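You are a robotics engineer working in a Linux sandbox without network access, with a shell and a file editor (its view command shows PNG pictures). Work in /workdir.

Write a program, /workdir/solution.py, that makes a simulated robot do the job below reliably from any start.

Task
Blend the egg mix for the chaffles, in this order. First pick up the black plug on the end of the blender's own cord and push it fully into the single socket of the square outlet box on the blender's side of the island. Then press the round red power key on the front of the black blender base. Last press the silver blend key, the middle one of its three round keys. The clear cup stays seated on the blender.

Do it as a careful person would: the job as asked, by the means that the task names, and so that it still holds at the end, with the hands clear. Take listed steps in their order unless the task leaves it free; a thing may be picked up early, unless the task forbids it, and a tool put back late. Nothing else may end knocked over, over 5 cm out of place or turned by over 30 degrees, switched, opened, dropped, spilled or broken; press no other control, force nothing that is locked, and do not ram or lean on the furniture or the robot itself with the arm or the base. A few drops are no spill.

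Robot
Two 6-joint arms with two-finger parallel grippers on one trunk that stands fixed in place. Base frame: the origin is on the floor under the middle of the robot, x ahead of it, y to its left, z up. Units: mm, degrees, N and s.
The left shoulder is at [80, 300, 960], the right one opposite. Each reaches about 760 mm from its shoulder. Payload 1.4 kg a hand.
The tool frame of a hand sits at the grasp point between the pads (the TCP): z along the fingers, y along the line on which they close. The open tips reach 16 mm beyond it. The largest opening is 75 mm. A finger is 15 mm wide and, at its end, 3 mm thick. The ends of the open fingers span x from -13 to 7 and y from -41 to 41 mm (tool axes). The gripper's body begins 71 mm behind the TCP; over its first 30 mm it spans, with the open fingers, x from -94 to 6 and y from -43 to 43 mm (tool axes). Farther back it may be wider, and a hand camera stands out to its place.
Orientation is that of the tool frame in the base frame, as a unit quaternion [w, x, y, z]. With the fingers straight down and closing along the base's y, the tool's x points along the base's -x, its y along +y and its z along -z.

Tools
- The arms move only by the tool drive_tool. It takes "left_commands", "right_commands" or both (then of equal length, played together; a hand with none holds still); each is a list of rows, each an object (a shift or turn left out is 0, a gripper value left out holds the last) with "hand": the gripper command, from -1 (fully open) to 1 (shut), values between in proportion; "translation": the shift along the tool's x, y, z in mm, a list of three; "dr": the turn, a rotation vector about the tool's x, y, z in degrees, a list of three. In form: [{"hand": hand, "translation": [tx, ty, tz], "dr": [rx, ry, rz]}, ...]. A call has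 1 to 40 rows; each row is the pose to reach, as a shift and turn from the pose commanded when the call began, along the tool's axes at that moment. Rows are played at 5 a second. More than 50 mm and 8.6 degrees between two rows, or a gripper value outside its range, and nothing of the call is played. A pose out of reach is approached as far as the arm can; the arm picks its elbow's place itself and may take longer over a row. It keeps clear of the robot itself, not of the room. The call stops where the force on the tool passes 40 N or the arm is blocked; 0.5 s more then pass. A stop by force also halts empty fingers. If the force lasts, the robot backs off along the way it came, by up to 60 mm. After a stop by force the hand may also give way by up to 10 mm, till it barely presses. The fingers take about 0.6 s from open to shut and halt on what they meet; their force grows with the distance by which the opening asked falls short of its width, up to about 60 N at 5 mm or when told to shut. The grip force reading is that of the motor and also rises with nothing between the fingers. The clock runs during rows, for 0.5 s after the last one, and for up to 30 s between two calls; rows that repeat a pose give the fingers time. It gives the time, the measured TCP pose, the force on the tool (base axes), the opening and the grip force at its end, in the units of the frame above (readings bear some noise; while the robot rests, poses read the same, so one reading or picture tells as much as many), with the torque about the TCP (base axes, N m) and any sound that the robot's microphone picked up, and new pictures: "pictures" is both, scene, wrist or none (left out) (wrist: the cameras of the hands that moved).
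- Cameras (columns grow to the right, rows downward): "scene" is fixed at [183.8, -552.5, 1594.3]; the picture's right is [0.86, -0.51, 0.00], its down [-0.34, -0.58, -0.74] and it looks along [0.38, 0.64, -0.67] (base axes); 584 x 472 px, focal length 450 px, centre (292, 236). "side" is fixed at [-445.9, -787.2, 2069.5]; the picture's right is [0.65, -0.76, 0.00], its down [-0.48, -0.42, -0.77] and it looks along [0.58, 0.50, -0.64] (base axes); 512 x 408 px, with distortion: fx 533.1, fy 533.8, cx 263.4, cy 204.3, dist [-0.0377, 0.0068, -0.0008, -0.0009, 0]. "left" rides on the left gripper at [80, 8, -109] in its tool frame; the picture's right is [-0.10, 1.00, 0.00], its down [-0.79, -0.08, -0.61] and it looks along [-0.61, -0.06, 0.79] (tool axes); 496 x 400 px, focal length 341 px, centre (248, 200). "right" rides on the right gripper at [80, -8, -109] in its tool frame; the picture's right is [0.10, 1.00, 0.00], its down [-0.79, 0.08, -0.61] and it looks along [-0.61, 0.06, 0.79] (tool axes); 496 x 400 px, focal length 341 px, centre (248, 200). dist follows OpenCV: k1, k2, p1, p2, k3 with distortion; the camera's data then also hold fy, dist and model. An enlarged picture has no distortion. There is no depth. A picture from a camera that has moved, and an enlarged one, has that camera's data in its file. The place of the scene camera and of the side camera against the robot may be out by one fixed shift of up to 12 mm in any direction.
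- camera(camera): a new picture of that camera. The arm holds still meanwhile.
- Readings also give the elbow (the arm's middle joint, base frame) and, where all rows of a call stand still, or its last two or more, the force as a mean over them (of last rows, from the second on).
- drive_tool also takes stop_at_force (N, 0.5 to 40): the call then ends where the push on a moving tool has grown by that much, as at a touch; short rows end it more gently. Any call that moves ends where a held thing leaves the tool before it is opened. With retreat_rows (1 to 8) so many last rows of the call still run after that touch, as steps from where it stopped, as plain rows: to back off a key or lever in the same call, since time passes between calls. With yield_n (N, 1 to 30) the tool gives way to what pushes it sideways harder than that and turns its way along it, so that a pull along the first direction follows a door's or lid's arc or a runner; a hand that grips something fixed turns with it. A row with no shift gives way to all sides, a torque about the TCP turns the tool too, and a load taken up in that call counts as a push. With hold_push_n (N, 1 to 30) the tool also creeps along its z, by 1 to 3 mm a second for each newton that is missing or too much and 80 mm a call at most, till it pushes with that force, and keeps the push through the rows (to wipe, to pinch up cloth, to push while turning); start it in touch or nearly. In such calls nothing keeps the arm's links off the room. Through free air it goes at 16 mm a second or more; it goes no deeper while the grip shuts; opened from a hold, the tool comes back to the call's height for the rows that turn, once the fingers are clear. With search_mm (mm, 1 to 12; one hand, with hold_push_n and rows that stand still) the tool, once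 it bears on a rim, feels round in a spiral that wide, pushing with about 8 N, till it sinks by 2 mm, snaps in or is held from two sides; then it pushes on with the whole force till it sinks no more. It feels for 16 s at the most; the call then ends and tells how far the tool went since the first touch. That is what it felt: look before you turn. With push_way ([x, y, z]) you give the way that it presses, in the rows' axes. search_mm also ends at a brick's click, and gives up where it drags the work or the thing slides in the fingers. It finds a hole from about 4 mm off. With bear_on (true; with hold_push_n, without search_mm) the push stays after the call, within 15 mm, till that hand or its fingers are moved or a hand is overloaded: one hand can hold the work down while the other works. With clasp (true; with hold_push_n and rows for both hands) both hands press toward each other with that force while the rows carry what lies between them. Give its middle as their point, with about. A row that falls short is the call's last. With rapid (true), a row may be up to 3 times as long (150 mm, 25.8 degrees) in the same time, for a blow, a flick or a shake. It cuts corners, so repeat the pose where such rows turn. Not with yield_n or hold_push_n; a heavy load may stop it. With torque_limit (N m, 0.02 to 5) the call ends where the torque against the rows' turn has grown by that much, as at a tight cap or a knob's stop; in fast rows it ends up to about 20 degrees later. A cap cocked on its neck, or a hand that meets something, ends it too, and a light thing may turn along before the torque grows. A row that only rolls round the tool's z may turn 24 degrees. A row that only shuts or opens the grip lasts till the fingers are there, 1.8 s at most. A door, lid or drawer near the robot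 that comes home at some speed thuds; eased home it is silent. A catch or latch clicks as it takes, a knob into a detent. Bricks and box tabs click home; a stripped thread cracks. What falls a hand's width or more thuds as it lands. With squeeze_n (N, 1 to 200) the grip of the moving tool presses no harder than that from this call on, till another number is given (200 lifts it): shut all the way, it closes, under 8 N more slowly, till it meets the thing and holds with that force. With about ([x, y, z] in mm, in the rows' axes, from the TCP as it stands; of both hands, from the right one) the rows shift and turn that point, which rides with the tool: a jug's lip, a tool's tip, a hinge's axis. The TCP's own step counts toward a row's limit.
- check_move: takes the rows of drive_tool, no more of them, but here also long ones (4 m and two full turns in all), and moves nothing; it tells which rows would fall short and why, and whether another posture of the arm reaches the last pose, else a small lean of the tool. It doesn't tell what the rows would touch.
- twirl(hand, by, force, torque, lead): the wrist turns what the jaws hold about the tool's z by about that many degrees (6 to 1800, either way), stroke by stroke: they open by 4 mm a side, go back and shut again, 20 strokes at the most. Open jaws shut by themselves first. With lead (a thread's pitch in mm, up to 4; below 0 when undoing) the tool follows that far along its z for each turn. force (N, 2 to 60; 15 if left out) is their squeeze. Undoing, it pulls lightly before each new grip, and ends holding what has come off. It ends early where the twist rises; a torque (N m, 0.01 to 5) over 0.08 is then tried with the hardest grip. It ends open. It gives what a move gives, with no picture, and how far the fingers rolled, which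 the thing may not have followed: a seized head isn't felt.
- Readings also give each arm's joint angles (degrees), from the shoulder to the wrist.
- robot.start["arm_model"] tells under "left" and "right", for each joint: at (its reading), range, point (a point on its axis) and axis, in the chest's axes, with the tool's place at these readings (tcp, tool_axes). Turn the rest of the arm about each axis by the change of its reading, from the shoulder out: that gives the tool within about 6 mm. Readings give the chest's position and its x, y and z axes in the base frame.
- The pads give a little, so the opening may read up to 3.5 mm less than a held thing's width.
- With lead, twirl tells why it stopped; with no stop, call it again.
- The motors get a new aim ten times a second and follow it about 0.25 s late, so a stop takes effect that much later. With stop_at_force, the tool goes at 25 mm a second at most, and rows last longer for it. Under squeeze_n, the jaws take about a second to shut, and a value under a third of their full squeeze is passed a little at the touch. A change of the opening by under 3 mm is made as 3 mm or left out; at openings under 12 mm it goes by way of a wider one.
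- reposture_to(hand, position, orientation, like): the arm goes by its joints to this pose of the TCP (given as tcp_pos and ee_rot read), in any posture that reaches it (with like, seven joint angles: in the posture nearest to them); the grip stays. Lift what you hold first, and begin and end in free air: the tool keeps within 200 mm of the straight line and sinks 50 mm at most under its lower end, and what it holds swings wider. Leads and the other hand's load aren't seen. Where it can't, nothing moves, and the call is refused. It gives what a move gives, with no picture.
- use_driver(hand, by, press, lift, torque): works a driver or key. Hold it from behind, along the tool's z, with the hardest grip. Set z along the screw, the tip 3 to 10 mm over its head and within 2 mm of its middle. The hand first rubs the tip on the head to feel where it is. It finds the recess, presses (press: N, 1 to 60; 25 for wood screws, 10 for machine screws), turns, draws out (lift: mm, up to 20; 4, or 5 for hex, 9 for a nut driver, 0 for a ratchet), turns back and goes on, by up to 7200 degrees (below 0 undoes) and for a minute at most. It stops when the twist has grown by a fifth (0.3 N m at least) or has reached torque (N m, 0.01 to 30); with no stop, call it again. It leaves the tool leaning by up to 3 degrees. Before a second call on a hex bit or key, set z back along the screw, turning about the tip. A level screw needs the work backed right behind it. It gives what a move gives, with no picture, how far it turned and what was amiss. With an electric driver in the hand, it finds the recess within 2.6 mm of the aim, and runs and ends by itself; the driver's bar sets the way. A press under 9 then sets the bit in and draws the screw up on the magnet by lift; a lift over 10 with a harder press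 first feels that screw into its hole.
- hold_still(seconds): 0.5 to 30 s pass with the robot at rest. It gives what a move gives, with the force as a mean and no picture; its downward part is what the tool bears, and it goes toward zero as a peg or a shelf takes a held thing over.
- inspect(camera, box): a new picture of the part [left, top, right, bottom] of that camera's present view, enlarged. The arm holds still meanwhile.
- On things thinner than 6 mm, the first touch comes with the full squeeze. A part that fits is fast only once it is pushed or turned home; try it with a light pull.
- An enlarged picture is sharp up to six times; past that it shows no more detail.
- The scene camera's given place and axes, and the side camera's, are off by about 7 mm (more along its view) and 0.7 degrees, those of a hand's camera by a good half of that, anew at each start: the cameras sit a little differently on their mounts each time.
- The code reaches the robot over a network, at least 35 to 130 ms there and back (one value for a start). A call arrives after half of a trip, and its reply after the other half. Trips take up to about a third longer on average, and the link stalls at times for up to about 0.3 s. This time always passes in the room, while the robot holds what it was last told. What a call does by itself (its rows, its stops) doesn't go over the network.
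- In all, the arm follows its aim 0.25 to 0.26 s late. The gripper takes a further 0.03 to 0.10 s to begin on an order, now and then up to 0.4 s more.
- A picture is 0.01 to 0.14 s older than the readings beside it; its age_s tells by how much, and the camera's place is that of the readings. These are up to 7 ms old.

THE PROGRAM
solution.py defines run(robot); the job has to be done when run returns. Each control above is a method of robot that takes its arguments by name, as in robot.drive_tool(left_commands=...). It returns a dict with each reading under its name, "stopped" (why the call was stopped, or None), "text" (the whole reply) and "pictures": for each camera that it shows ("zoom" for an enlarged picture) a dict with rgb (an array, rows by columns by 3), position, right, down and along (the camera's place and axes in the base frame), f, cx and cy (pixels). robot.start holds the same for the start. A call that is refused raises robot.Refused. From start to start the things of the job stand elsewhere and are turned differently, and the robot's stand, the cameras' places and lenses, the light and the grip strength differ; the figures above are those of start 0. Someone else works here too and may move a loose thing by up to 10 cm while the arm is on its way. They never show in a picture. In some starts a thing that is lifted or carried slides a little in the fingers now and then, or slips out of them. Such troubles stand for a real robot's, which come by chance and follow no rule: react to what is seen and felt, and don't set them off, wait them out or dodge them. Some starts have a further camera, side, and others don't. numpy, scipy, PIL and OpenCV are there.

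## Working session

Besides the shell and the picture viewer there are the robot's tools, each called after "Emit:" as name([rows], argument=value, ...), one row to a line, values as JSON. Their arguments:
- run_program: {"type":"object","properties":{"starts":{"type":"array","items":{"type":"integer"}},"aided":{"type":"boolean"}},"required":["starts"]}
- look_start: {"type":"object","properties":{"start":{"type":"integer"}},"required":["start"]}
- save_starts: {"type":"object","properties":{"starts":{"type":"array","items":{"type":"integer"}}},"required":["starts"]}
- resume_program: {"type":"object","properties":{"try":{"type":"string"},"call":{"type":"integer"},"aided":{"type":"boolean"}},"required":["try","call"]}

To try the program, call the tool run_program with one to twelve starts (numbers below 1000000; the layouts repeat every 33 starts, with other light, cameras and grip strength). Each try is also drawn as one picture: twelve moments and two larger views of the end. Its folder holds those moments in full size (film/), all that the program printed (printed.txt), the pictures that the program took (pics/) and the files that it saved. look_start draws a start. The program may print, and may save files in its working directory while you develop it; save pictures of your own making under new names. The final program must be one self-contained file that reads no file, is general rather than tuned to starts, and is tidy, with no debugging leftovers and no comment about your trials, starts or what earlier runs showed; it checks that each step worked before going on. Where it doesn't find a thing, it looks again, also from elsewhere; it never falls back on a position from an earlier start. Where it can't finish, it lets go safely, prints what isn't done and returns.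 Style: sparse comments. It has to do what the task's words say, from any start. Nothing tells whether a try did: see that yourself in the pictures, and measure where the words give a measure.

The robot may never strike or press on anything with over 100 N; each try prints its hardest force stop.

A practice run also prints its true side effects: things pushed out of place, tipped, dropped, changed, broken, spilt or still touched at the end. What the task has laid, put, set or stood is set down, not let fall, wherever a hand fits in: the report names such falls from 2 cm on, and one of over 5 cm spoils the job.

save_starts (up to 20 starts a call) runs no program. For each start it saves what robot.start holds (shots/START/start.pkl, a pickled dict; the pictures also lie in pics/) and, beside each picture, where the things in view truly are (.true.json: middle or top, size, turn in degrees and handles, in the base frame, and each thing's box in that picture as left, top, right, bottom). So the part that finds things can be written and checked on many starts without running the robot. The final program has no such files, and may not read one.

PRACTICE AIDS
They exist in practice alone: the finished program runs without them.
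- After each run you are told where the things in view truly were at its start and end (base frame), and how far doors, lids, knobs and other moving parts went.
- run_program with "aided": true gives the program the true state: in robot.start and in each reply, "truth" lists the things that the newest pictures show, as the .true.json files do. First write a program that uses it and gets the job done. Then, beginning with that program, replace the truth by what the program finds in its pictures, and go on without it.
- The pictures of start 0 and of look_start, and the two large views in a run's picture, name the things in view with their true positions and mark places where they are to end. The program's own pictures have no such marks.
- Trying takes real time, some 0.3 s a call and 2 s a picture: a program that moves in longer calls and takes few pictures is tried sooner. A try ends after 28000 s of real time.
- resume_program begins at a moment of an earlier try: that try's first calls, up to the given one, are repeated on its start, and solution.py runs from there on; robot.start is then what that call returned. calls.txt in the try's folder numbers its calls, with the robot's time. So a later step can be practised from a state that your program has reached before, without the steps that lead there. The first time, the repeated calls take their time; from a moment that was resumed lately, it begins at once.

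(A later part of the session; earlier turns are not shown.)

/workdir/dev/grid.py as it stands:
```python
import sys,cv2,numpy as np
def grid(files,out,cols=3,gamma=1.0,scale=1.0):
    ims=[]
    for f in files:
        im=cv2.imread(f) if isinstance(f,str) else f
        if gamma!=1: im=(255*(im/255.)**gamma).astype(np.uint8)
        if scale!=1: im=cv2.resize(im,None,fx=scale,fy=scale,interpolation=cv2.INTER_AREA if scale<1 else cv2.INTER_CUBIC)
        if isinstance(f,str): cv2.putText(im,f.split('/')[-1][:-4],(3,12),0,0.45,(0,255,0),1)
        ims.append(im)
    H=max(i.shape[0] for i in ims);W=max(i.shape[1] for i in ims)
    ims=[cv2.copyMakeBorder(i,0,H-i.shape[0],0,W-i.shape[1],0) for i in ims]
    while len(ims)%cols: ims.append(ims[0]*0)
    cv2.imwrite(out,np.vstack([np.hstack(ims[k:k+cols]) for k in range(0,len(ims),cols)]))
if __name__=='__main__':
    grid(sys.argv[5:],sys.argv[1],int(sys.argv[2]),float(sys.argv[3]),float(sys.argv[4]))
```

```bash
cd /workdir; cat src/e_find.py src/ee_plan.py; cat dev/devsol.py; cat dev/sm.sh; cat dev/build.py
```

```text
# ----------------------------------------------------------------- finding

def find_socket(arm):
    """Look for the socket from where the hand stands; its level top also corrects the hand's pose."""
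    for guess in white_squares(arm.look()):
        view = arm.zoom(guess[:3, 3], 150)
        turns = [nudged(guess, turn=Z * (quarter + t)) for quarter in range(0, 360, 90) for t in (-5, 0, 5)]
        poses = [P for T in turns for P in around(view, T, (-25, -12, 0, 12, 25))]
        score, seen = locate(view, SOCKET, poses, 16, tries=8)
        seen = max((fit([view], SOCKET, seen @ pose(R=rot(Z * t)), (3, 2), blur=(0.7, 0.4, 0.2))[0] for t in range(0, 360, 90)),
                   key=lambda T: quality(view, SOCKET, T))
        dbg('socket', score, quality(view, SOCKET, seen), seen[:3, 3], turn_of(seen))  #DBG
        if quality(view, SOCKET, seen) > 0.55:
            return set_level(arm, seen, np.eye(3), PLATE_HEIGHT, 0.5)


def find_panel(arm):
    """Look for the three keys from where the hand stands."""
    for place in red_discs(arm.look()):
        facing = heading(place - (arm.pose @ arm.mount)[:3, 3]) - 90
        view = arm.zoom(place + level(facing) * 30 + Z * 15, 150)
        place = min(red_discs(view), key=lambda p: norm(p - place), default=place)
        turns = [pose(place, rot(Z * (facing + t)) @ PANEL_SLOPE) @ pose(X * 36) for t in range(-60, 61, 10)]
        poses = [P for T in turns for P in around(view, T, range(-30, 31, 10))]
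        score, seen = locate(view, PANEL, poses, 12, (15, 5), tries=8)
        dbg('panel', score, seen[:3, 3], turn_of(seen @ pose(R=PANEL_SLOPE.T)))  #DBG
        if score > 0.75:
            return set_level(arm, seen, PANEL_SLOPE, KEY_HEIGHT, 1.5)


def set_level(arm, seen, slope, height, doubt):
    """Correct the hand's pose by a thing that stands on the worktop, and give that thing's pose."""
    def ideal(T):
        return pose([*T[:2, 3], WORKTOP + height], rot(Z * heading(T[:3, 0])) @ slope)

    return ideal(arm.correct(seen, ideal(seen), [1e3, 1e3, 3, doubt, doubt, 1e3]) @ seen)


def side_on(view, T):
    """1 where the plug is seen from its side, 0 where from an end."""
    return norm(np.cross(T[..., :3, 2], unit(T[..., :3, 3] - view.eye)), axis=-1)


def plug_guesses(view, middle, blender):
    """The likeliest resting poses of the plug near a place on the worktop."""
    ranked = []
    pitch = 36 * view.f / norm(middle - view.eye)
    for pixel in itertools.product(*(np.arange(pitch / 2, n, pitch) for n in view.size)):
        place = view.on_level(pixel, WORKTOP + 25)
        if norm(place - middle) < 260 and BLENDER.distance(apply(inv(blender), [place]))[0] > -15:
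            poses = nudged(resting_poses(), place - Z * 25)
            scores, poses = scan(view, PLUG, poses[side_on(view, poses) > 0.6], 19, 1.5)
            ranked += [(scores[i], poses[i]) for i in np.argsort(-scores)[:3]]
    fits = [fit([view], PLUG, T, (15, 8))[0] for _, T in sorted(ranked, key=lambda r: -r[0])[:16]]
    return [(likeness(view, PLUG, T), T) for T in fits if side_on(view, T) > 0.5]


def follow(view, shape, T, span=10, trust=(8, 4), enough=0.75, judge=quality):
    """Fit a shape that is expected near T; gives (score, pose)."""
    near = fit([view], shape, T, trust)[0]
    found = [(judge(view, shape, near) if gap(T, near)[1] < 3 * trust[1] else 0.0, near)]
    if found[0][0] < enough:
        poses = around(view, T, (-span, 0, span), (trust[1], 2 * trust[1]))
        found.append(locate(view, shape, poses, span, trust, judge=judge))
    return max(found, key=lambda f: f[0])


def cord_evidence(view, points, ways):
    """How much a picture looks like the cord at these points, running these ways."""
    maps = view.evidence(1, PLUG.contrast)
    sideways = np.cross(ways, unit(points - view.eye))
    pixels = view.project(points)
    across = view.project(points + unit(sideways)) - pixels
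    kind = np.round(np.arctan2(across[:, 1], across[:, 0]) * 8 / np.pi).astype(int) % 8
    shifts = np.add.outer([-3, 3, 0], [0, -1.3, 1.3])[..., None, None]
    u, v = np.moveaxis(np.clip((pixels + across * shifts).round().astype(int), 0, view.size - 1), -1, 0)
    a, b = maps[kind, v[:2], u[:2]] / 100
    strength = (a + b + 2 * np.minimum(a, b)) / 4 + 0.003 * maps[8, v[2], u[2]] - [[0], [0.04], [0.04]]
    sure = view.shows(points) * np.minimum(1, 1.5 * norm(sideways, axis=1))
    return 0.25 + (strength.max(0) - 0.25) * sure


def trace_cord(views, plugs, count=26, step=6):
    """Follow the cord from the plug, which each view sees at its own pose.

    Gives points in the plug's frame, and the evidence for each.
    """
    bends = np.array([(x, y, 0) for x in range(-24, 25, 6) for y in range(-24, 25, 6) if np.hypot(x, y) < 26])
    change = norm(bends - bends[:, None], axis=2)
    cost = 0.05 * (norm(bends, axis=1) / 24) ** 2 + 0.02 * (change / 6) ** 2
    options, turns = np.argsort(change, 1)[:, :13], rot(bends)
    paths, axes, scores, last = np.array([[[0, 0, 48, 1.0]]]), np.eye(3)[None], np.zeros(1), np.array([len(bends) // 2])
    for _ in range(count):
        parent, bend = np.repeat(np.arange(len(paths)), 13), options[last].ravel()
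        axes = axes[parent] @ turns[bend]
        ways = axes[:, :, 2]
        ends = paths[parent, -1, :3] + step * ways
        seen = np.mean([[cord_evidence(view, apply(T, ends - ways * back), ways @ T[:3, :3].T) for back in (1, 4)]
                        for view, T in zip(views, plugs)], 1)
        gain = (seen.mean(0) + seen.min(0)) / 2
        scores = scores[parent] + gain - cost[last[parent], bend]
        order = np.argsort(-scores)
        best = order[np.sort(np.unique(np.c_[ends / 2.5, ways * 5][order].round(), axis=0, return_index=True)[1])[:500]]
        paths = np.concatenate([paths[parent[best]], np.c_[ends, gain][best, None]], 1)
        axes, scores, last = axes[best], scores[best], bend[best]
    return paths[0, 1:, :3], paths[0, 1:, 3]


def match_plug(views, guess):
    """Fit the plug near a guess in the views of two hands, whose poses agree only roughly.

    Gives how well it matches, and its pose as each view sees it.
    """
    found = [locate(view, PLUG, around(view, guess, (-20, 0, 20), (6,)), 28, (10, 5), judge=likeness) for view in views]
    best = max(found, key=lambda f: f[0])[1]
    own = [T if gap(T, best)[0] < 22 else follow(view, PLUG, best, 10, judge=likeness)[1]
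           for view, (_, T) in zip(views, found)]
    own = fit(views, PLUG, best, (30, 15), [(7, 2.5)] * len(views), own, blur=(1.2, 0.7, 0.4))[1]
    return [likeness(view, PLUG, T) for view, T in zip(views, own)], own


def read_display(view, panel):
    """DARK, READY where the display shows 0:00, or RUNNING where its tens of seconds differ from its leading 0."""
    x, y = np.meshgrid(np.arange(-21, 21, 0.25), np.arange(25, 41.5, 0.25))
    pixels = view.project(apply(panel, np.stack([x, y, np.full_like(x, -4)], -1))).astype(np.float32)
    shade = cv2.remap(view.rgb, pixels, None, cv2.INTER_LINEAR).mean(2, dtype=np.float32)
    strokes = cv2.morphologyEx(cv2.GaussianBlur(shade, (0, 0), 1), cv2.MORPH_TOPHAT, np.ones((17, 17)))
    zero, tens = strokes[6:-6, 8:50], strokes[:, 66:122]
    dbg('display', np.percentile(strokes, 85), cv2.matchTemplate(tens, zero, cv2.TM_CCOEFF_NORMED).max())  #DBG
    if np.percentile(strokes, 85) < 30:
        return DARK
    return READY if cv2.matchTemplate(tens, zero, cv2.TM_CCOEFF_NORMED).max() > 0.65 else RUNNING
# ---------------------------------------------------------------- planning

BEST_SLANT, SLANTS = 58, (44, 72)     # between fingers and pins, for a hold from which the plug can be seated
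PIN_SPAN = 24
STAND_OFF = pose([35, 0, -62])        # back along the camera's line of sight


def slant(held):
    return np.degrees(np.arctan2(-held[..., 0, 2], -held[..., 2, 2]))


def twist(spin):
    """How far the cord is twisted, in degrees, for a spin as Planner.spun gives it."""
    return 2 * np.degrees(np.arctan2(spin[..., 2], spin[..., 3]))


def room_between(a, A, b, B):
    """The clearance of shape a at pose A from shape b at pose B."""
    return min(b.distance(apply(inv(B) @ A, a.skin)).min(), a.distance(apply(inv(A) @ B, b.skin)).min())


def girth(grasp):
    """How wide the plug is between the fingers of a hand at this pose in its frame."""
    along = apply(grasp, PAD)[..., 2]
    return np.select([along < 0, along > 34, abs(grasp[..., 0, 1]) < 0.7], [PIN_SPAN, 9, 20], 30)[()]


def gape(grasp):
    """How far the fingers are opened on their way to a grasp."""
    return max(32, girth(grasp) + 18)


def first_look(plug, hand):
    """Where a hand stops on its way to a resting plug."""
    return backed(placed(hand[..., :3, :3], PAD, apply(plug, WAIST)), 75, 20)


def pin_grasps():
    """Poses of a hand, in the plug's frame, with a finger on the outside of each pin."""
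    grasps = []
    for half, pitch in itertools.product((0, 180), (0, 25, 50, 75)):
        R = rot(Z * half) @ rot(X * pitch) @ rot(Z * 90)
        fingers = finger_shape(PIN_SPAN).skin @ R.T - R @ PAD
        grasps.append(placed(R, PAD, -Z * (5 + fingers[abs(fingers[:, 1]) < 12, 2].max())))
    return grasps


class Planner:
    """Chooses poses for both hands among the things on the worktop."""

    def __init__(self, left, right):
        self.left, self.right = left, right
        self.socket = self.blender = None
        self.cord = np.zeros((0, 3))            # points of the cord in the frame of the resting plug
        self.spin = np.array([0, 0, 0, 1.0])

    def spun(self, plugs, spin):
        """The plug's quaternion, from where its cord is untwisted, after the shortest turn from spin.

        The sign keeps count of the way round that the cord is wound.
        """
        untwisted = self.blender[:3, :3] @ rot(Z * 90)
        q = Rotation.from_matrix(untwisted.T @ plugs[..., :3, :3]).as_quat()
        return q * np.sign((q * spin).sum(-1, keepdims=True))

    def clearance(self, T, width=75):
        """The room between a hand at T and the worktop, the blender and the outlet box."""
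        points = apply(T, hand_shape(width).skin)
        rooms = [shape.distance(apply(inv(place), points)).min()
                 for shape, place in ((BLENDER, self.blender), (OUTLET, self.socket)) if place is not None]
        return min(rooms + [points[:, 2].min() - WORKTOP])

    @property
    def seat(self):
        """The plug in the socket with its cord bent toward the blender; any other way it gets under the plug."""
        return self.socket if apply(inv(self.socket), self.blender[:3, 3])[0] > 0 else self.socket @ HALF_TURN

    def seatable(self, held, spin):
        """Whether the left hand can seat the plug when it holds it so, without winding the cord up."""
        along = apply(inv(held), PAD)[..., 2]
        fits = (SLANTS[0] < slant(held)) & (slant(held) < SLANTS[1]) & (abs(held[..., 1, 2]) < 0.3)
        fits &= (12 < along) & (along < 28) & (abs(twist(self.spun(self.seat, spin))) < 180)
        return fits & (self.left.solve(nudged(self.seat, Z * 25) @ inv(held))[1] > 3)

    def grasp_options(self, plug, near):
        """Poses of the left hand round a resting plug's body, its neck or the cord next to that.

        Gives the poses, what each is worth so far, and the plug's pose in the hand once the fingers are shut.
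        """
        azimuth, tilt, roll = combinations(range(-90, 61, 4), range(30, 71, 4), range(-105, 106, 15))
        R = pointing(azimuth, tilt, roll)
        change = 0 * roll if near is None else norm(turn_of(R @ near[:3, :3].T), axis=1)
        closing = R[:, :, 1] @ plug[:3, :3]
        sides = np.vstack([X, Y, -X, -Y])
        spots = [(WAIST, sides[np.argmax(closing @ sides.T, 1)], 36, 0), (NECK, unit(closing * [1, 1, 0]), 12, -7)]
        if len(self.cord) > 3:
            spots.append((self.cord[1], unit(closing - np.outer(closing @ (way := unit(self.cord[2] - self.cord[0])), way)), 9, -12))
        options = []
        for spot, faces, most, bonus in spots:
            skew = np.degrees(np.arccos(np.minimum((faces * closing).sum(1), 1)))
            good = (skew < most) & (change < 25)
            hands = placed(R[good], PAD, np.maximum(apply(plug, spot), [-np.inf, -np.inf, WORKTOP + 12]))
            squared = plug[:3, :3] @ rot(unit(np.cross(faces, closing)) * skew[:, None])[good]
            worth = bonus - 0.4 * skew - 2 * np.maximum(0, skew - 17) - 0.15 * np.minimum(abs(roll), 30) - 0.5 * change
            options.append((hands, worth[good], inv(hands) @ placed(squared, spot, apply(plug, spot))))
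        return map(np.concatenate, zip(*options))

    def grasp(self, plug, near=None):
        """The left hand's best pose, in the frame of a resting plug, to grip it."""
        hands, worth, held = self.grasp_options(plug, near)
        spare = self.left.spare(hands, first_look(plug, hands))
        sight = self.left.sight(inv(plug) @ hands)
        worth += 0.5 * np.minimum(spare, 20) + 40 * np.minimum(0, sight - 0.7)
        worth -= 30 * ~self.left.frames(backed(hands, 38), plug[:3, 3]) + 20 * ((sight < 0.6) & (girth(inv(held)) < 15))
        # A hold that is not fit for the socket costs one hand-over, or two if the cord is much twisted.
        hand_overs = 0.03 * abs(slant(held) - 30) + 0.3 * np.clip(twist(self.spin) - heading(hands[:, :3, 2]) - 55, 0, 20)
        worth += np.where(self.seatable(held, self.spin), 30 - 0.4 * abs(slant(held) - BEST_SLANT), -hand_overs)
        best, chosen = -np.inf, None
        for i in np.argsort(-worth):
            if spare[i] < 2 or worth[i] < best:
                continue
            grasp = inv(plug) @ hands[i]
            total = worth[i] - np.interp(self.room_from_cord(grasp), (-4, 12, 20), (36, 4, 0))
            if total > best:
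                room = min(self.clearance(hands[i], gape(grasp)), self.clearance(first_look(plug, hands[i])))
                if room > 1.5 and total - max(0, 8 - room) > best:
                    best, chosen = total - max(0, 8 - room), grasp
                    info = (*desc(hands[i]), apply(grasp, PAD)[2], gap(inv(grasp), held[i])[1], slant(held[i]), girth(chosen), spare[i], room, self.room_from_cord(grasp), sight[i], best)  #DBG
        if chosen is None:
            raise Missed('the plug cannot be gripped where it lies')
        dbg('  grasp az %d tilt %d roll %d at %d skew %d slant %d girth %d spare %d room %d free %d sight %.1f worth %d' % info, 'twist %d' % twist(self.spin))  #DBG
        return chosen

    def room_from_cord(self, grasp):
        """How near the open hand comes to the cord on its way in, and to the plug's body if it goes for the cord."""
        points = self.cord if girth(grasp) > 15 else np.vstack([self.cord, PLUG.corners[PLUG.corners[:, 2] < 30]])
        points = apply(inv(grasp), points) + np.outer(range(0, 61, 15), Z)[:, None]
        return hand_shape(gape(grasp)).distance(points.reshape(-1, 3)).min(initial=np.inf)

    def meeting_poses(self):
        """Poses of the right hand for a hand-over beside the blender, and what each is worth."""
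        azimuth, tilt, roll = combinations(range(10, 101, 10), range(60, 111, 10), range(-105, 106, 15))
        places = apply(self.blender, [(-175, -60, 190), (-200, -50, 140), (-205, -105, 160), (-250, -100, 150)])
        rights = placed(pointing(azimuth, tilt, roll), PAD, places[:, None]).reshape(-1, 4, 4)
        spare = self.right.spare(rights, rights @ STAND_OFF)
        worth = 0.6 * np.minimum(spare, 25) - np.repeat([0, 0, 2, 8], len(roll))
        rights, worth = rights[spare > 6], worth[spare > 6]
        room = np.array([min(self.clearance(T, 48), self.clearance(T @ STAND_OFF) + 10) for T in rights])
        return rights[room > 42], (worth + 0.2 * np.minimum(room, 70))[room > 42]

    def meeting(self, rights, worth, pins, grasp):
        """The best pose of the plug for both hands to hold it at once, as (worth, pose)."""
        room = room_between(hand_shape(48), pins, hand_shape(girth(grasp) + 22), grasp)
        plugs = rights @ inv(pins)
        lefts = plugs @ grasp
        easy = (worth > -np.inf) & (lefts[:, 0, 2] > 0) & (lefts[:, 2, 2] < 0.4)
        if room > 1 and easy.any():
            plugs, lefts = plugs[easy], lefts[easy]
            spare = self.left.spare(lefts, lefts @ STAND_OFF, backed(lefts, 70))
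            apart = np.degrees(np.arccos(np.clip(pins[:3, 2] @ grasp[:3, 2], -1, 1)))
            total = worth[easy] + 0.6 * np.minimum(spare, 25) + min(room, 10) + 0.2 * min(0, apart - 110)
            # The cord should leave away from the right hand, and bend down or toward the blender.
            bend = plugs[:, :3, 0] @ unit(self.blender[:3, 0] - Z)
            total += 10 * plugs[:, :3, 2] @ unit(Y + Z) + 20 * np.minimum(0, bend - 0.45)
            for i in np.argsort(-total):
                if spare[i] > 6 and self.clearance(lefts[i], 48) > 38:
                    return total[i], plugs[i]
        return -np.inf, None

    def taking(self, rights, worth, pins, spin):
        """How the left hand can take the plug from the right one: (worth, the plug's pose, the grasp).

        The last of the three holds is only a step toward the first.
        """
        spins = self.spun(rights @ inv(pins), spin)
        plans = []
        for azimuth, twists, bonus in ((0, (-200, 40), 0), (90, (-250, -60), -14), (-90, (-60, 80), -45)):
            grasp = placed(pointing(azimuth, BEST_SLANT), PAD, WAIST)
            allowed = (spins @ spin > 0.45) & (twists[0] < twist(spins)) & (twist(spins) < twists[1])
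            total, plug = self.meeting(rights, np.where(allowed, worth, -np.inf), pins, grasp)
            if plug is not None and (azimuth < 0 or self.seatable(inv(grasp), self.spun(plug, spin))):
                plans.append((total + bonus, plug, grasp))
        return max(plans, key=lambda p: p[0], default=None)

    def giving(self, held):
        """Ways for the left hand to give the plug to the right one, best first: (the plug's pose, the grasp)."""
        rights, worth = self.meeting_poses()
        plans = []
        for pins in pin_grasps():
            excess = np.maximum(0, abs(twist(self.spun(rights @ inv(pins), self.spin))) - 200)
            total, plug = self.meeting(rights, worth - 0.5 * excess, pins, inv(held))
            back = self.taking(rights, worth, pins, self.spun(plug, self.spin)) if plug is not None else None
            if back is not None:
                total += back[0] - 0.04 * gap(plug, back[1])[1] + 60 * pins[2, 2] + 60 * min(self.right.sight(pins), 0.7)
                plans.append((total, plug, pins))
        return [plan[1:] for plan in sorted(plans, key=lambda p: -p[0])]

    def laying(self, arm):
        """The pose in which a hand lays the plug on the worktop beside the blender."""
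        R = pointing(*combinations(range(-75, 91, 15), range(30, 71, 10), range(-90, 91, 30)))
        turns = R @ arm.held[:3, :3]
        heights = turns[:, 2] @ PLUG.middle - (turns[:, 2] @ PLUG.corners.T).min(1)
        hands = placed(R, apply(arm.held, PLUG.middle), apply(self.blender, [-160, -10, 1]) + np.outer(heights, Z))
        spare = arm.spare(hands, backed(hands, 60, 15))
        for i in np.argsort(heights + 0.1 * norm(offset(arm.pose, hands)[:, 3:], axis=1)):
            for up in (0, 5, 10):
                if spare[i] > 2 and self.clearance(nudged(hands[i], Z * up), 56) > 2:
                    return nudged(hands[i], Z * up)
        return arm.pose
import sys; sys.path.insert(0,'/workdir/dev')
import core
run=core.main
#!/bin/bash
# sm.sh run start [from] [count]
grep -E "miss|MISSED|FAILED|give|take|shut|held|grasp|STOP|SHORT|pushed|entered|press" /workdir/runs/$1_start$2/dbg.txt | cut -c1-150 | sed 's/az roll skew slant girth spare room free worth//; s/   */ /g' | awk '{ if ($1=="miss") printf "%s", $2$3" "$4" "$5; else print "\n"$0 }' | grep -v '^$' | tail -n +${3:-1} | head -${4:-40}
import glob,re,sys
parts=[]
for f in sorted(glob.glob('/workdir/src/*.py')):
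    t=''.join(l for l in open(f) if not l.rstrip().endswith('#DBG'))
    t=re.sub(r'(?m)^(\s+)reply = (arm\.play\(.*)$',lambda m:m.group(1)+m.group(2),t) if 'reply.get' not in t and 'reply[' not in t else t
    parts.append(t.strip('\n'))
s='\n\n\n'.join(parts)+'\n'
open(sys.argv[1] if len(sys.argv)>1 else '/workdir/solution.py','w').write(s)
print(len(s.splitlines()),'lines')
```

```bash
cd /workdir; cat dev/core.py; for s in 13 8 1; do echo == $s; grep -E 'sock|both|MISSED|pushed|entered' runs/027_start$s/dbg.txt | cut -c1-170 | head -42; done
```

```text
import glob as _g, time as _t
_t0=_t.time()
def dbg(*a):
    import numpy as np
    print(*[round(float(x),2) if isinstance(x,(float,np.floating)) else x for x in a],file=DBGF,flush=True)
import sys; DBGF=sys.stdout
for _f in sorted(_g.glob('/workdir/src/*.py')): exec(compile(open(_f).read(),_f,'exec'))
np.set_printoptions(precision=1,suppress=True,linewidth=200)
import json,pickle
def pic(f):
    p=json.load(open(f[:-3]+'json')); p={k:np.array(v) for k,v in p.items()}; p['rgb']=cv2.imread(f)[:,:,::-1].copy(); return p
def draw(v,items,k=1,gamma=.7,crop=None):
    im=(255*(v.rgb[:,:,::-1]/255.)**gamma).astype(np.uint8)
    if k!=1: im=cv2.resize(im,None,fx=k,fy=k,interpolation=cv2.INTER_CUBIC if k>1 else cv2.INTER_AREA)
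    im=np.ascontiguousarray(im)
    for (sh,T),c in zip(items,[(0,255,0),(0,0,255),(255,255,0),(255,0,255),(0,255,255)]*9):
        P=apply(T,sh.outline(apply(inv(T),v.eye))[0]); s=v.shows(P) if not any(sh is h[0] for h in v.hiders) else np.ones(len(P),bool)
        for u in (v.project(P[s])+.5)*k-.5: cv2.circle(im,(int(round(u[0])),int(round(u[1]))),0 if k<2 else 1,c,-1)
    if crop:
        sh,T=items[0]; u=(v.project(apply(T,sh.middle))+.5)*k
        im=cv2.getRectSubPix(im,crop,(float(round(u[0]))+.5,float(round(u[1]))+.5))
    return im
def slim(v): return dict(rgb=v.rgb,f=v.f,cx=v.centre[0]+.5,cy=v.centre[1]+.5,frame=v.frame,hand=v.hiders[0][1] if v.hiders else None)
def fat(p,w=75): return View(p,p['frame'],[(finger_shape(w,1),p['hand']),(PALM,p['hand'])] if p['hand'] is not None else [])
KEPT=[]; SHOTS=[]
def keep(tag,view,**k): KEPT.append(dict(tag=tag,view=slim(view),width=75,truth=dict(ROBOT.truth),**k))
def tr(tag,job,plug=None,view=None,items=None,pts=None):
    T=job.robot.truth; t=T.get('blender plug'); s=''
    if tag=='survey' and t:
        s=f"S {job.socket[:2,3]-T['socket']['centre'][:2]} {heading(job.socket[:3,0]):.1f} K {job.panel[:2,3]-T['blend key']['handles'][0][:2]} {heading(job.panel[:3,0]):.1f}"
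    elif tag.startswith(('press','after')) and t: s=str([T[k]['now'] for k in('power key','blend key','pulse key') if k in T])
    elif tag.startswith(('panel','sock')): pass
    else:
        if plug is not None:
            c=apply(plug,Z*14.5); s=f"at {c} yaw {heading(plug[:3,0]):.0f} tilt {np.degrees(np.arccos(plug[2,2])):.0f}"
            if tag.startswith(('both','entered')): s=f"rel {apply(inv(job.socket),plug[:3,3])} yaw {heading(plug[:3,0])-heading(job.socket[:3,0]):.1f} lean {np.degrees(job.socket[:3,:3].T@plug[:3,2])[:2]}"
        if t:
            c=np.array(t['centre'])
            if tag.startswith(('both','entered')): c=rot(Z*45)@(c-T['socket']['centre']-Z*25.5)
            s+=f" | true {c} {t['yaw']} {t['tilt']}"
            if tag.startswith('see'):
                a=job.left if 'left' in tag else job.right
                s+=f" ERR {apply(plug,Z*14.5)-c} RAW {apply(a.reading@inv(a.pose)@plug,Z*14.5)-c} {desc(a.reading)}"
    dbg(f'{job.robot.clock:.0f}s',f'#{len(SHOTS)}' if view is not None else '',tag,s)
    if view is not None:
        im=draw(view,items or [(PLUG,plug)],k=.62)
        for u in ([] if pts is None else view.project(pts)*.62): cv2.circle(im,tuple(u.round().astype(int)),1,(0,255,255),-1)
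        im=im[::-1,::-1].copy(); cv2.putText(im,f'{len(SHOTS)} {tag[:24]}',(2,12),0,.42,(0,255,255),1); SHOTS.append(im)
        KEPT.append(dict(tag=tag,view=slim(view),plug=plug,items=[T_ for _,T_ in items or []],truth=dict(T),width=(job.left.width,job.right.width)))
def main(robot,body=None):
    global DBGF,ROBOT
    from rec import Rec
    from grid import grid
    DBGF=open('dbg.txt','w'); ROBOT=Rec(robot)
    try: (body or run)(ROBOT)
    finally:
        if SHOTS: grid(SHOTS[:48],'shots.png',6)
        pickle.dump(KEPT,open('kept.pkl','wb'))
        dbg('cpu',_t.process_time(),'real',_t.time()-_t0,'heard',ROBOT.heard)
def desc(T):
    az=heading(T[:3,2]); tilt=np.degrees(np.arccos(-T[2,2])); return np.array([az,tilt,turn_of(pointing(az,tilt).T@T[:3,:3])[2]]).round()
def resumed(robot,n):
    """a Job for a resumed try of start n"""
    now=robot.start; robot.start=pickle.load(open(f'/workdir/shots/{n}/start.pkl','rb'))
    job=Job(robot)
    for a in (job.left,job.right): a.read(now); a.aim=a.reading
    return job
== 13
socket 0.96 0.96 [663.5 312.1 963.9] [  0.2  -1.1 -45.2]
160s #34 sock left 0.56 [-3.2  1.4 -0.3  0.8 -0.3 -0.8] 
160s #35 sock right 0.86 [-11.3  -0.1   2.7  -0.6   0.1   0.4] 
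160s #36 both 0.79 rel [ 1.   1.8 39.2] yaw -0.2 lean [3.5 1. ] | true [ 0.7  2.1 39.5] 139.0 2
160s #37 both 0.81 rel [ 1.   1.8 39.2] yaw -0.2 lean [3.5 1. ] | true [ 0.7  2.1 39.5] 139.0 2
164s #38 both 0.71 rel [ 4.1  0.6 27. ] yaw 1.5 lean [-2.5 -0.5] | true [ 4.2 -4.2 28.5] 139.0 1
164s #39 both 0.77 rel [ 4.1  0.6 27. ] yaw 1.5 lean [-2.5 -0.5] | true [ 4.2 -4.2 28.5] 139.0 1
167s #40 sock left 0.44 [-2.  -0.4  5.8  7.8  0.2  0.6] 
167s #41 both 0.54 rel [-1.2  5.4 29.6] yaw -0.4 lean [1.6 5. ] | true [ 0.7 -3.5 32.5] 138.0 2
167s #42 both 0.68 rel [-1.2  5.4 29.6] yaw -0.4 lean [1.6 5. ] | true [ 0.7 -3.5 32.5] 138.0 2
171s #43 sock left 0.40 [ 1.7 -8.5 -0.4 -1.   1.6  3. ] 
175s  entered rel [ 2.3  2.8 15.3] yaw -0.7 lean [-1.1 -0.7] | true [ 3.5 -7.8 19.5] 136.0 7
177s #44 sock left 0.39 [ 6.7 -7.6 -0.5 -2.8  2.9  2.5] 
178s #45 sock left 0.47 [ 10.3 -38.3  -1.2  -3.    0.6  -1.2] 
178s #46 sock right 0.69 [ 0.3 -0.   0.  -0.   0.1  0.1] 
178s #47 both 0.69 rel [-34.1  16.4  26.9] yaw 0.2 lean [-10.4  -1.5] | true [ 1.4 -9.9 35.5] 136.0 5
178s #48 both 0.34 rel [-34.1  16.4  26.9] yaw 0.2 lean [-10.4  -1.5] | true [ 1.4 -9.9 35.5] 136.0 5
182s #49 sock left 0.26 [-0.1 -0.9  0.3  0.1 -0.1 -5.2] 
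185s #50 sock left 0.35 [ 10.4 -16.2  -7.9   2.6   6.2  -0.6] 
189s  entered rel [2.9 1.7 6.4] yaw -0.8 lean [-0.6  0.4] | true [ 40.3 -26.2  16.5] 136.0 11
194s #51 sock left 0.51 [-1.2 -2.6 -8.  -0.1  2.5  2.6] 
194s #52 both out 0.50 nan rel [-0.   0.3 10.7] yaw 0.2 lean [ 1.  -1.2] | true [ 64.3 -37.5  -2.5] -170.0 67
194s #53 sock right 0.86 [ 0.1 -0.8 -0.6 -0.  -0.  -0.2] 
194s #54 both out 0.50 nan rel [ 0.2 -0.  10.5] yaw 0.2 lean [0.3 0.2] | true [ 64.3 -37.5  -2.5] -170.0 67
pushed 29  nan
MISSED the plug slipped out of the fingers
264s #63 sock left 0.26 [ 14.3 -27.6   0.7   6.7  -2.2  -0.7] 
266s #64 sock left 0.56 [ -2.9   0.8 -18.5   0.7  -0.3  -0.6] 
266s #65 sock right 0.79 [ 1.3 -0.8  2.2 -0.5  0.2  0.3] 
266s #66 both 0.77 rel [-3.  -2.4 35.8] yaw 1.3 lean [1.4 1.7] | true [-3.5 -2.1 35.5] 137.0 2
266s #67 both 0.75 rel [-3.  -2.4 35.8] yaw 1.3 lean [1.4 1.7] | true [-3.5 -2.1 35.5] 137.0 2
269s #68 both 0.72 rel [ 3.8 -6.3 49. ] yaw 0.3 lean [-1.3 -1.6] | true [ 2.8 -7.1 49.5] 135.0 2
269s #69 both 0.88 rel [ 3.8 -6.3 49. ] yaw 0.3 lean [-1.3 -1.6] | true [ 2.8 -7.1 49.5] 135.0 2
272s #70 both 0.83 rel [ 0.2  0.8 23.6] yaw 0.4 lean [-0.2 -0.2] | true [ 0.   0.  23.5] 135.0 0
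272s #71 both 0.91 rel [ 0.2  0.8 23.6] yaw 0.4 lean [-0.2 -0.2] | true [ 0.   0.  23.5] 135.0 0
276s  entered rel [0.4 1.6 5.6] yaw 0.4 lean [-0.6  0.5] | true [-0.7  0.7  6.5] 135.0 1
281s #72 sock left 0.67 [-4.3 16.3  2.7  1.1  1.2 -1.2] 
281s #73 both out 0.50 nan rel [-0.3  1.4 11.2] yaw 1.4 lean [-0.1 -5.1] | true [-0.7  0.7  0.5] 135.0 1
281s #74 sock right 0.81 [ 0.7 -1.   0.2  0.1 -0.1 -0.2] 
281s #75 both out 0.79 0.2 rel [0.3 0.1 6.4] yaw 0.4 lean [-2.3 -0.2] | true [-0.7  0.7  0.5] 135.0 1
pushed 29 snap 0.22
== 8
socket 0.97 0.97 [592.4 312.5 961.8] [  0.6  -0.7 -44.6]
101s #20 sock left 0.93 [-1.6  2.2 -1.3 -0.2  0.1 -0.4] 
101s #21 sock right 0.24 [-4.2 -9.5 21.3  4.7  2.3 -0.2] 
101s #22 both 0.78 rel [ 0.6 -0.9 44.7] yaw -1.9 lean [1.8 0.2] | true [ 0.7 -0.7 44.5] 134.0 1
105s #23 sock right 0.24 [-2.6 -9.6  8.7  3.8  2.4  1. ] 
105s #24 both 0.80 rel [-0.8 -1.9 44.2] yaw 0.8 lean [-3.1 -0.5] | true [-1.4 -1.4 44.5] 136.0 3
108s #25 sock right 0.27 [ 1.2  8.9  3.5  0.1 -2.7  0.1] 
108s #26 both 0.77 rel [-0.8  0.2 23.6] yaw -0.3 lean [ 2.8 -1. ] | true [ 0.   0.  23.5] 135.0 1
111s #27 sock right 0.26 [ 2.6 11.5  2.4  0.4 -2.6  0.6] 
111s #28 both 0.81 rel [ 0.4  0.2 22.6] yaw 0.7 lean [0.1 0.1] | true [ 0.7  0.7 22.5] 135.0 3
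116s  entered rel [ 4.2  2.3 17.8] yaw -0.1 lean [-2.  -0.6] | true [ 2.8  2.8 19.5] 135.0 5
117s #29 sock left 0.72 [-0.  -2.2  0.2  0.   0.  -0.1] 
117s #30 sock right 0.85 [23.3 21.1  6.1  3.5  1.8 -3.7] 
117s #31 both 0.78 rel [ 0.4 -0.5 25.3] yaw 1.5 lean [-3.2  1.1] | true [-0.7  0.7 24.5] 135.0 4
117s #32 both 0.81 rel [ 0.4 -0.5 25.3] yaw 1.5 lean [-3.2  1.1] | true [-0.7  0.7 24.5] 135.0 4
121s #33 both 0.77 rel [ 1.3 -0.1 38.7] yaw 0.7 lean [ 0.7 -0.6] | true [ 1.4  0.  38.5] 134.0 1
121s #34 both 0.91 rel [ 1.3 -0.1 38.7] yaw 0.7 lean [ 0.7 -0.6] | true [ 1.4  0.  38.5] 134.0 1
123s #35 both 0.78 rel [-0.  -0.1 20.7] yaw -0.9 lean [-0.5  0.1] | true [ 0.   0.  20.5] 133.0 0
123s #36 both 0.85 rel [-0.  -0.1 20.7] yaw -0.9 lean [-0.5  0.1] | true [ 0.   0.  20.5] 133.0 0
127s  entered rel [ 1.  -0.4 14.4] yaw -0.9 lean [-1.8  0.4] | true [-0.7  0.7 16.5] 133.0 2
128s #37 sock left 0.81 [-0.2 -1.6 -0.1 -0.1  0.   0.1] 
128s #38 sock right 0.92 [ 0.9  1.4 -0.6  0.   0.1 -0.1] 
128s #39 both 0.79 rel [-1.2  0.4 28.2] yaw -1.3 lean [-0.6  0.2] | true [-2.1  0.7 27.5] 133.0 1
128s #40 both 0.83 rel [-1.2  0.4 28.2] yaw -1.3 lean [-0.6  0.2] | true [-2.1  0.7 27.5] 133.0 1
131s #41 both 0.77 rel [ 3.4 -0.7 33.6] yaw 1.3 lean [0.7 0.1] | true [ 2.8  0.  33.5] 135.0 0
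131s #42 both 0.88 rel [ 3.4 -0.7 33.6] yaw 1.3 lean [0.7 0.1] | true [ 2.8  0.  33.5] 135.0 0
134s #43 both 0.73 rel [ 2.5  1.  25.2] yaw -0.2 lean [-0.2 -0.5] | true [ 2.1  0.7 24.5] 133.0 1
134s #44 both 0.85 rel [ 2.5  1.  25.2] yaw -0.2 lean [-0.2 -0.5] | true [ 2.1  0.7 24.5] 133.0 1
137s #45 both 0.76 rel [ 1.3 -0.  23.1] yaw -0.3 lean [-0.2  0. ] | true [ 0.7  0.7 22.5] 134.0 1
137s #46 both 0.86 rel [ 1.3 -0.  23.1] yaw -0.3 lean [-0.2  0. ] | true [ 0.7  0.7 22.5] 134.0 1
140s  entered rel [ 1.5 -0.5 12.3] yaw -0.4 lean [-0.9  0.6] | true [-0.7  0.7 13.5] 134.0 2
147s #47 sock left 0.70 [-1.2  8.4  0.6  0.3  0.5 -1.3] 
147s #48 both out 0.50 nan rel [ 0.1  1.1 10.8] yaw 0.2 lean [ 0.5 -1.3] | true [0.  0.  0.5] 135.0 0
147s #49 sock right 0.84 [ 0.  -0.5  0.   0.1 -0.1 -0.1] 
147s #50 both out 0.75 0.1 rel [ 0.1  0.1 10.3] yaw 0.1 lean [-2.2 -0.5] | true [0.  0.  0.5] 135.0 0
pushed 29 snap 0.11
== 1
socket 0.98 0.98 [586.9 314.9 952.5] [ -1.1   1.  -43.2]
94s #21 sock left 0.79 [-0.9 -5.7  1.8 -0.9  0.4 -0.9] 
94s #22 sock right 0.91 [11.4  9.2  8.1  2.3  0.5 -2.4] 
94s #23 both 0.78 rel [-2.4  2.9 39. ] yaw 0.2 lean [-0.  -0.3] | true [-2.8  2.8 38.5] 136.0 0
94s #24 both 0.90 rel [-2.4  2.9 39. ] yaw 0.2 lean [-0.  -0.3] | true [-2.8  2.8 38.5] 136.0 0
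97s #25 both 0.79 rel [ 1.9 -3.1 45.7] yaw 1.2 lean [-0.6 -1.3] | true [ 1.4 -2.8 45.5] 136.0 1
97s #26 both 0.83 rel [ 1.9 -3.1 45.7] yaw 1.2 lean [-0.6 -1.3] | true [ 1.4 -2.8 45.5] 136.0 1
100s #27 both 0.81 rel [ 0.2  0.1 21. ] yaw -0.0 lean [ 0.2 -0.1] | true [ 0.   0.  21.5] 135.0 0
100s #28 both 0.88 rel [ 0.2  0.1 21. ] yaw -0.0 lean [ 0.2 -0.1] | true [ 0.   0.  21.5] 135.0 0
104s  entered rel [ 1.3 -0.5 11.3] yaw -0.5 lean [-0.9  0.5] | true [-0.7  0.7 12.5] 134.0 1
110s #29 sock left 0.64 [-14.2  11.2   0.5   0.3  -0.4  -4.3] 
110s #30 both out 0.68 -0.3 rel [ 0.3  0.7 11.1] yaw -0.4 lean [ 0.1 -0.7] | true [0.  0.  0.5] 135.0 0
110s #31 sock right 0.86 [ 0.  -0.4  0.1  0.  -0.  -0. ] 
110s #32 both out 0.71 0.1 rel [ 0.  -0.   6.4] yaw 0.0 lean [-0.8 -0.3] | true [0.  0.  0.5] 135.0 0
pushed 29 snap 0.11
```

```bash
cd /workdir/dev; cat sh.py; python sh.py k=.8 027:13:34-45
```

```text
# sh.py run:start:i,j,k-l ...   montage of kept views
import sys; sys.path.insert(0,'/workdir/dev')
from core import *
from grid import grid
ims=[]; k=.62; cols=6
for a in sys.argv[1:]:
    if a.startswith('k='): k=float(a[2:]); cols=int(1860/(496*k)); continue
    r,n,idx=a.split(':'); K=[x for x in pickle.load(open(f'/workdir/runs/{r}_start{n}/kept.pkl','rb')) if 'plug' in x]
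    for part in idx.split(','):
        lo,_,hi=part.partition('-')
        for i in range(int(lo),int(hi or lo)+1):
            if i>=len(K): break
            x=K[i]; v=fat(x['view']); v.hiders=[]
            items=[(PLUG,x['plug'])] if not x['items'] else list(zip([PLUG,SOCKET] if len(x['items'])==2 else [SOCKET if x['tag'].startswith('sock') else PANEL],x['items']))
            im=draw(v,items,k=k)[::-1,::-1].copy(); cv2.putText(im,f"{n}#{i} {x['tag'][:18]}",(2,12),0,.42,(0,255,255),1); ims.append(im)
grid(ims,'/workdir/view/a.png',cols)
```

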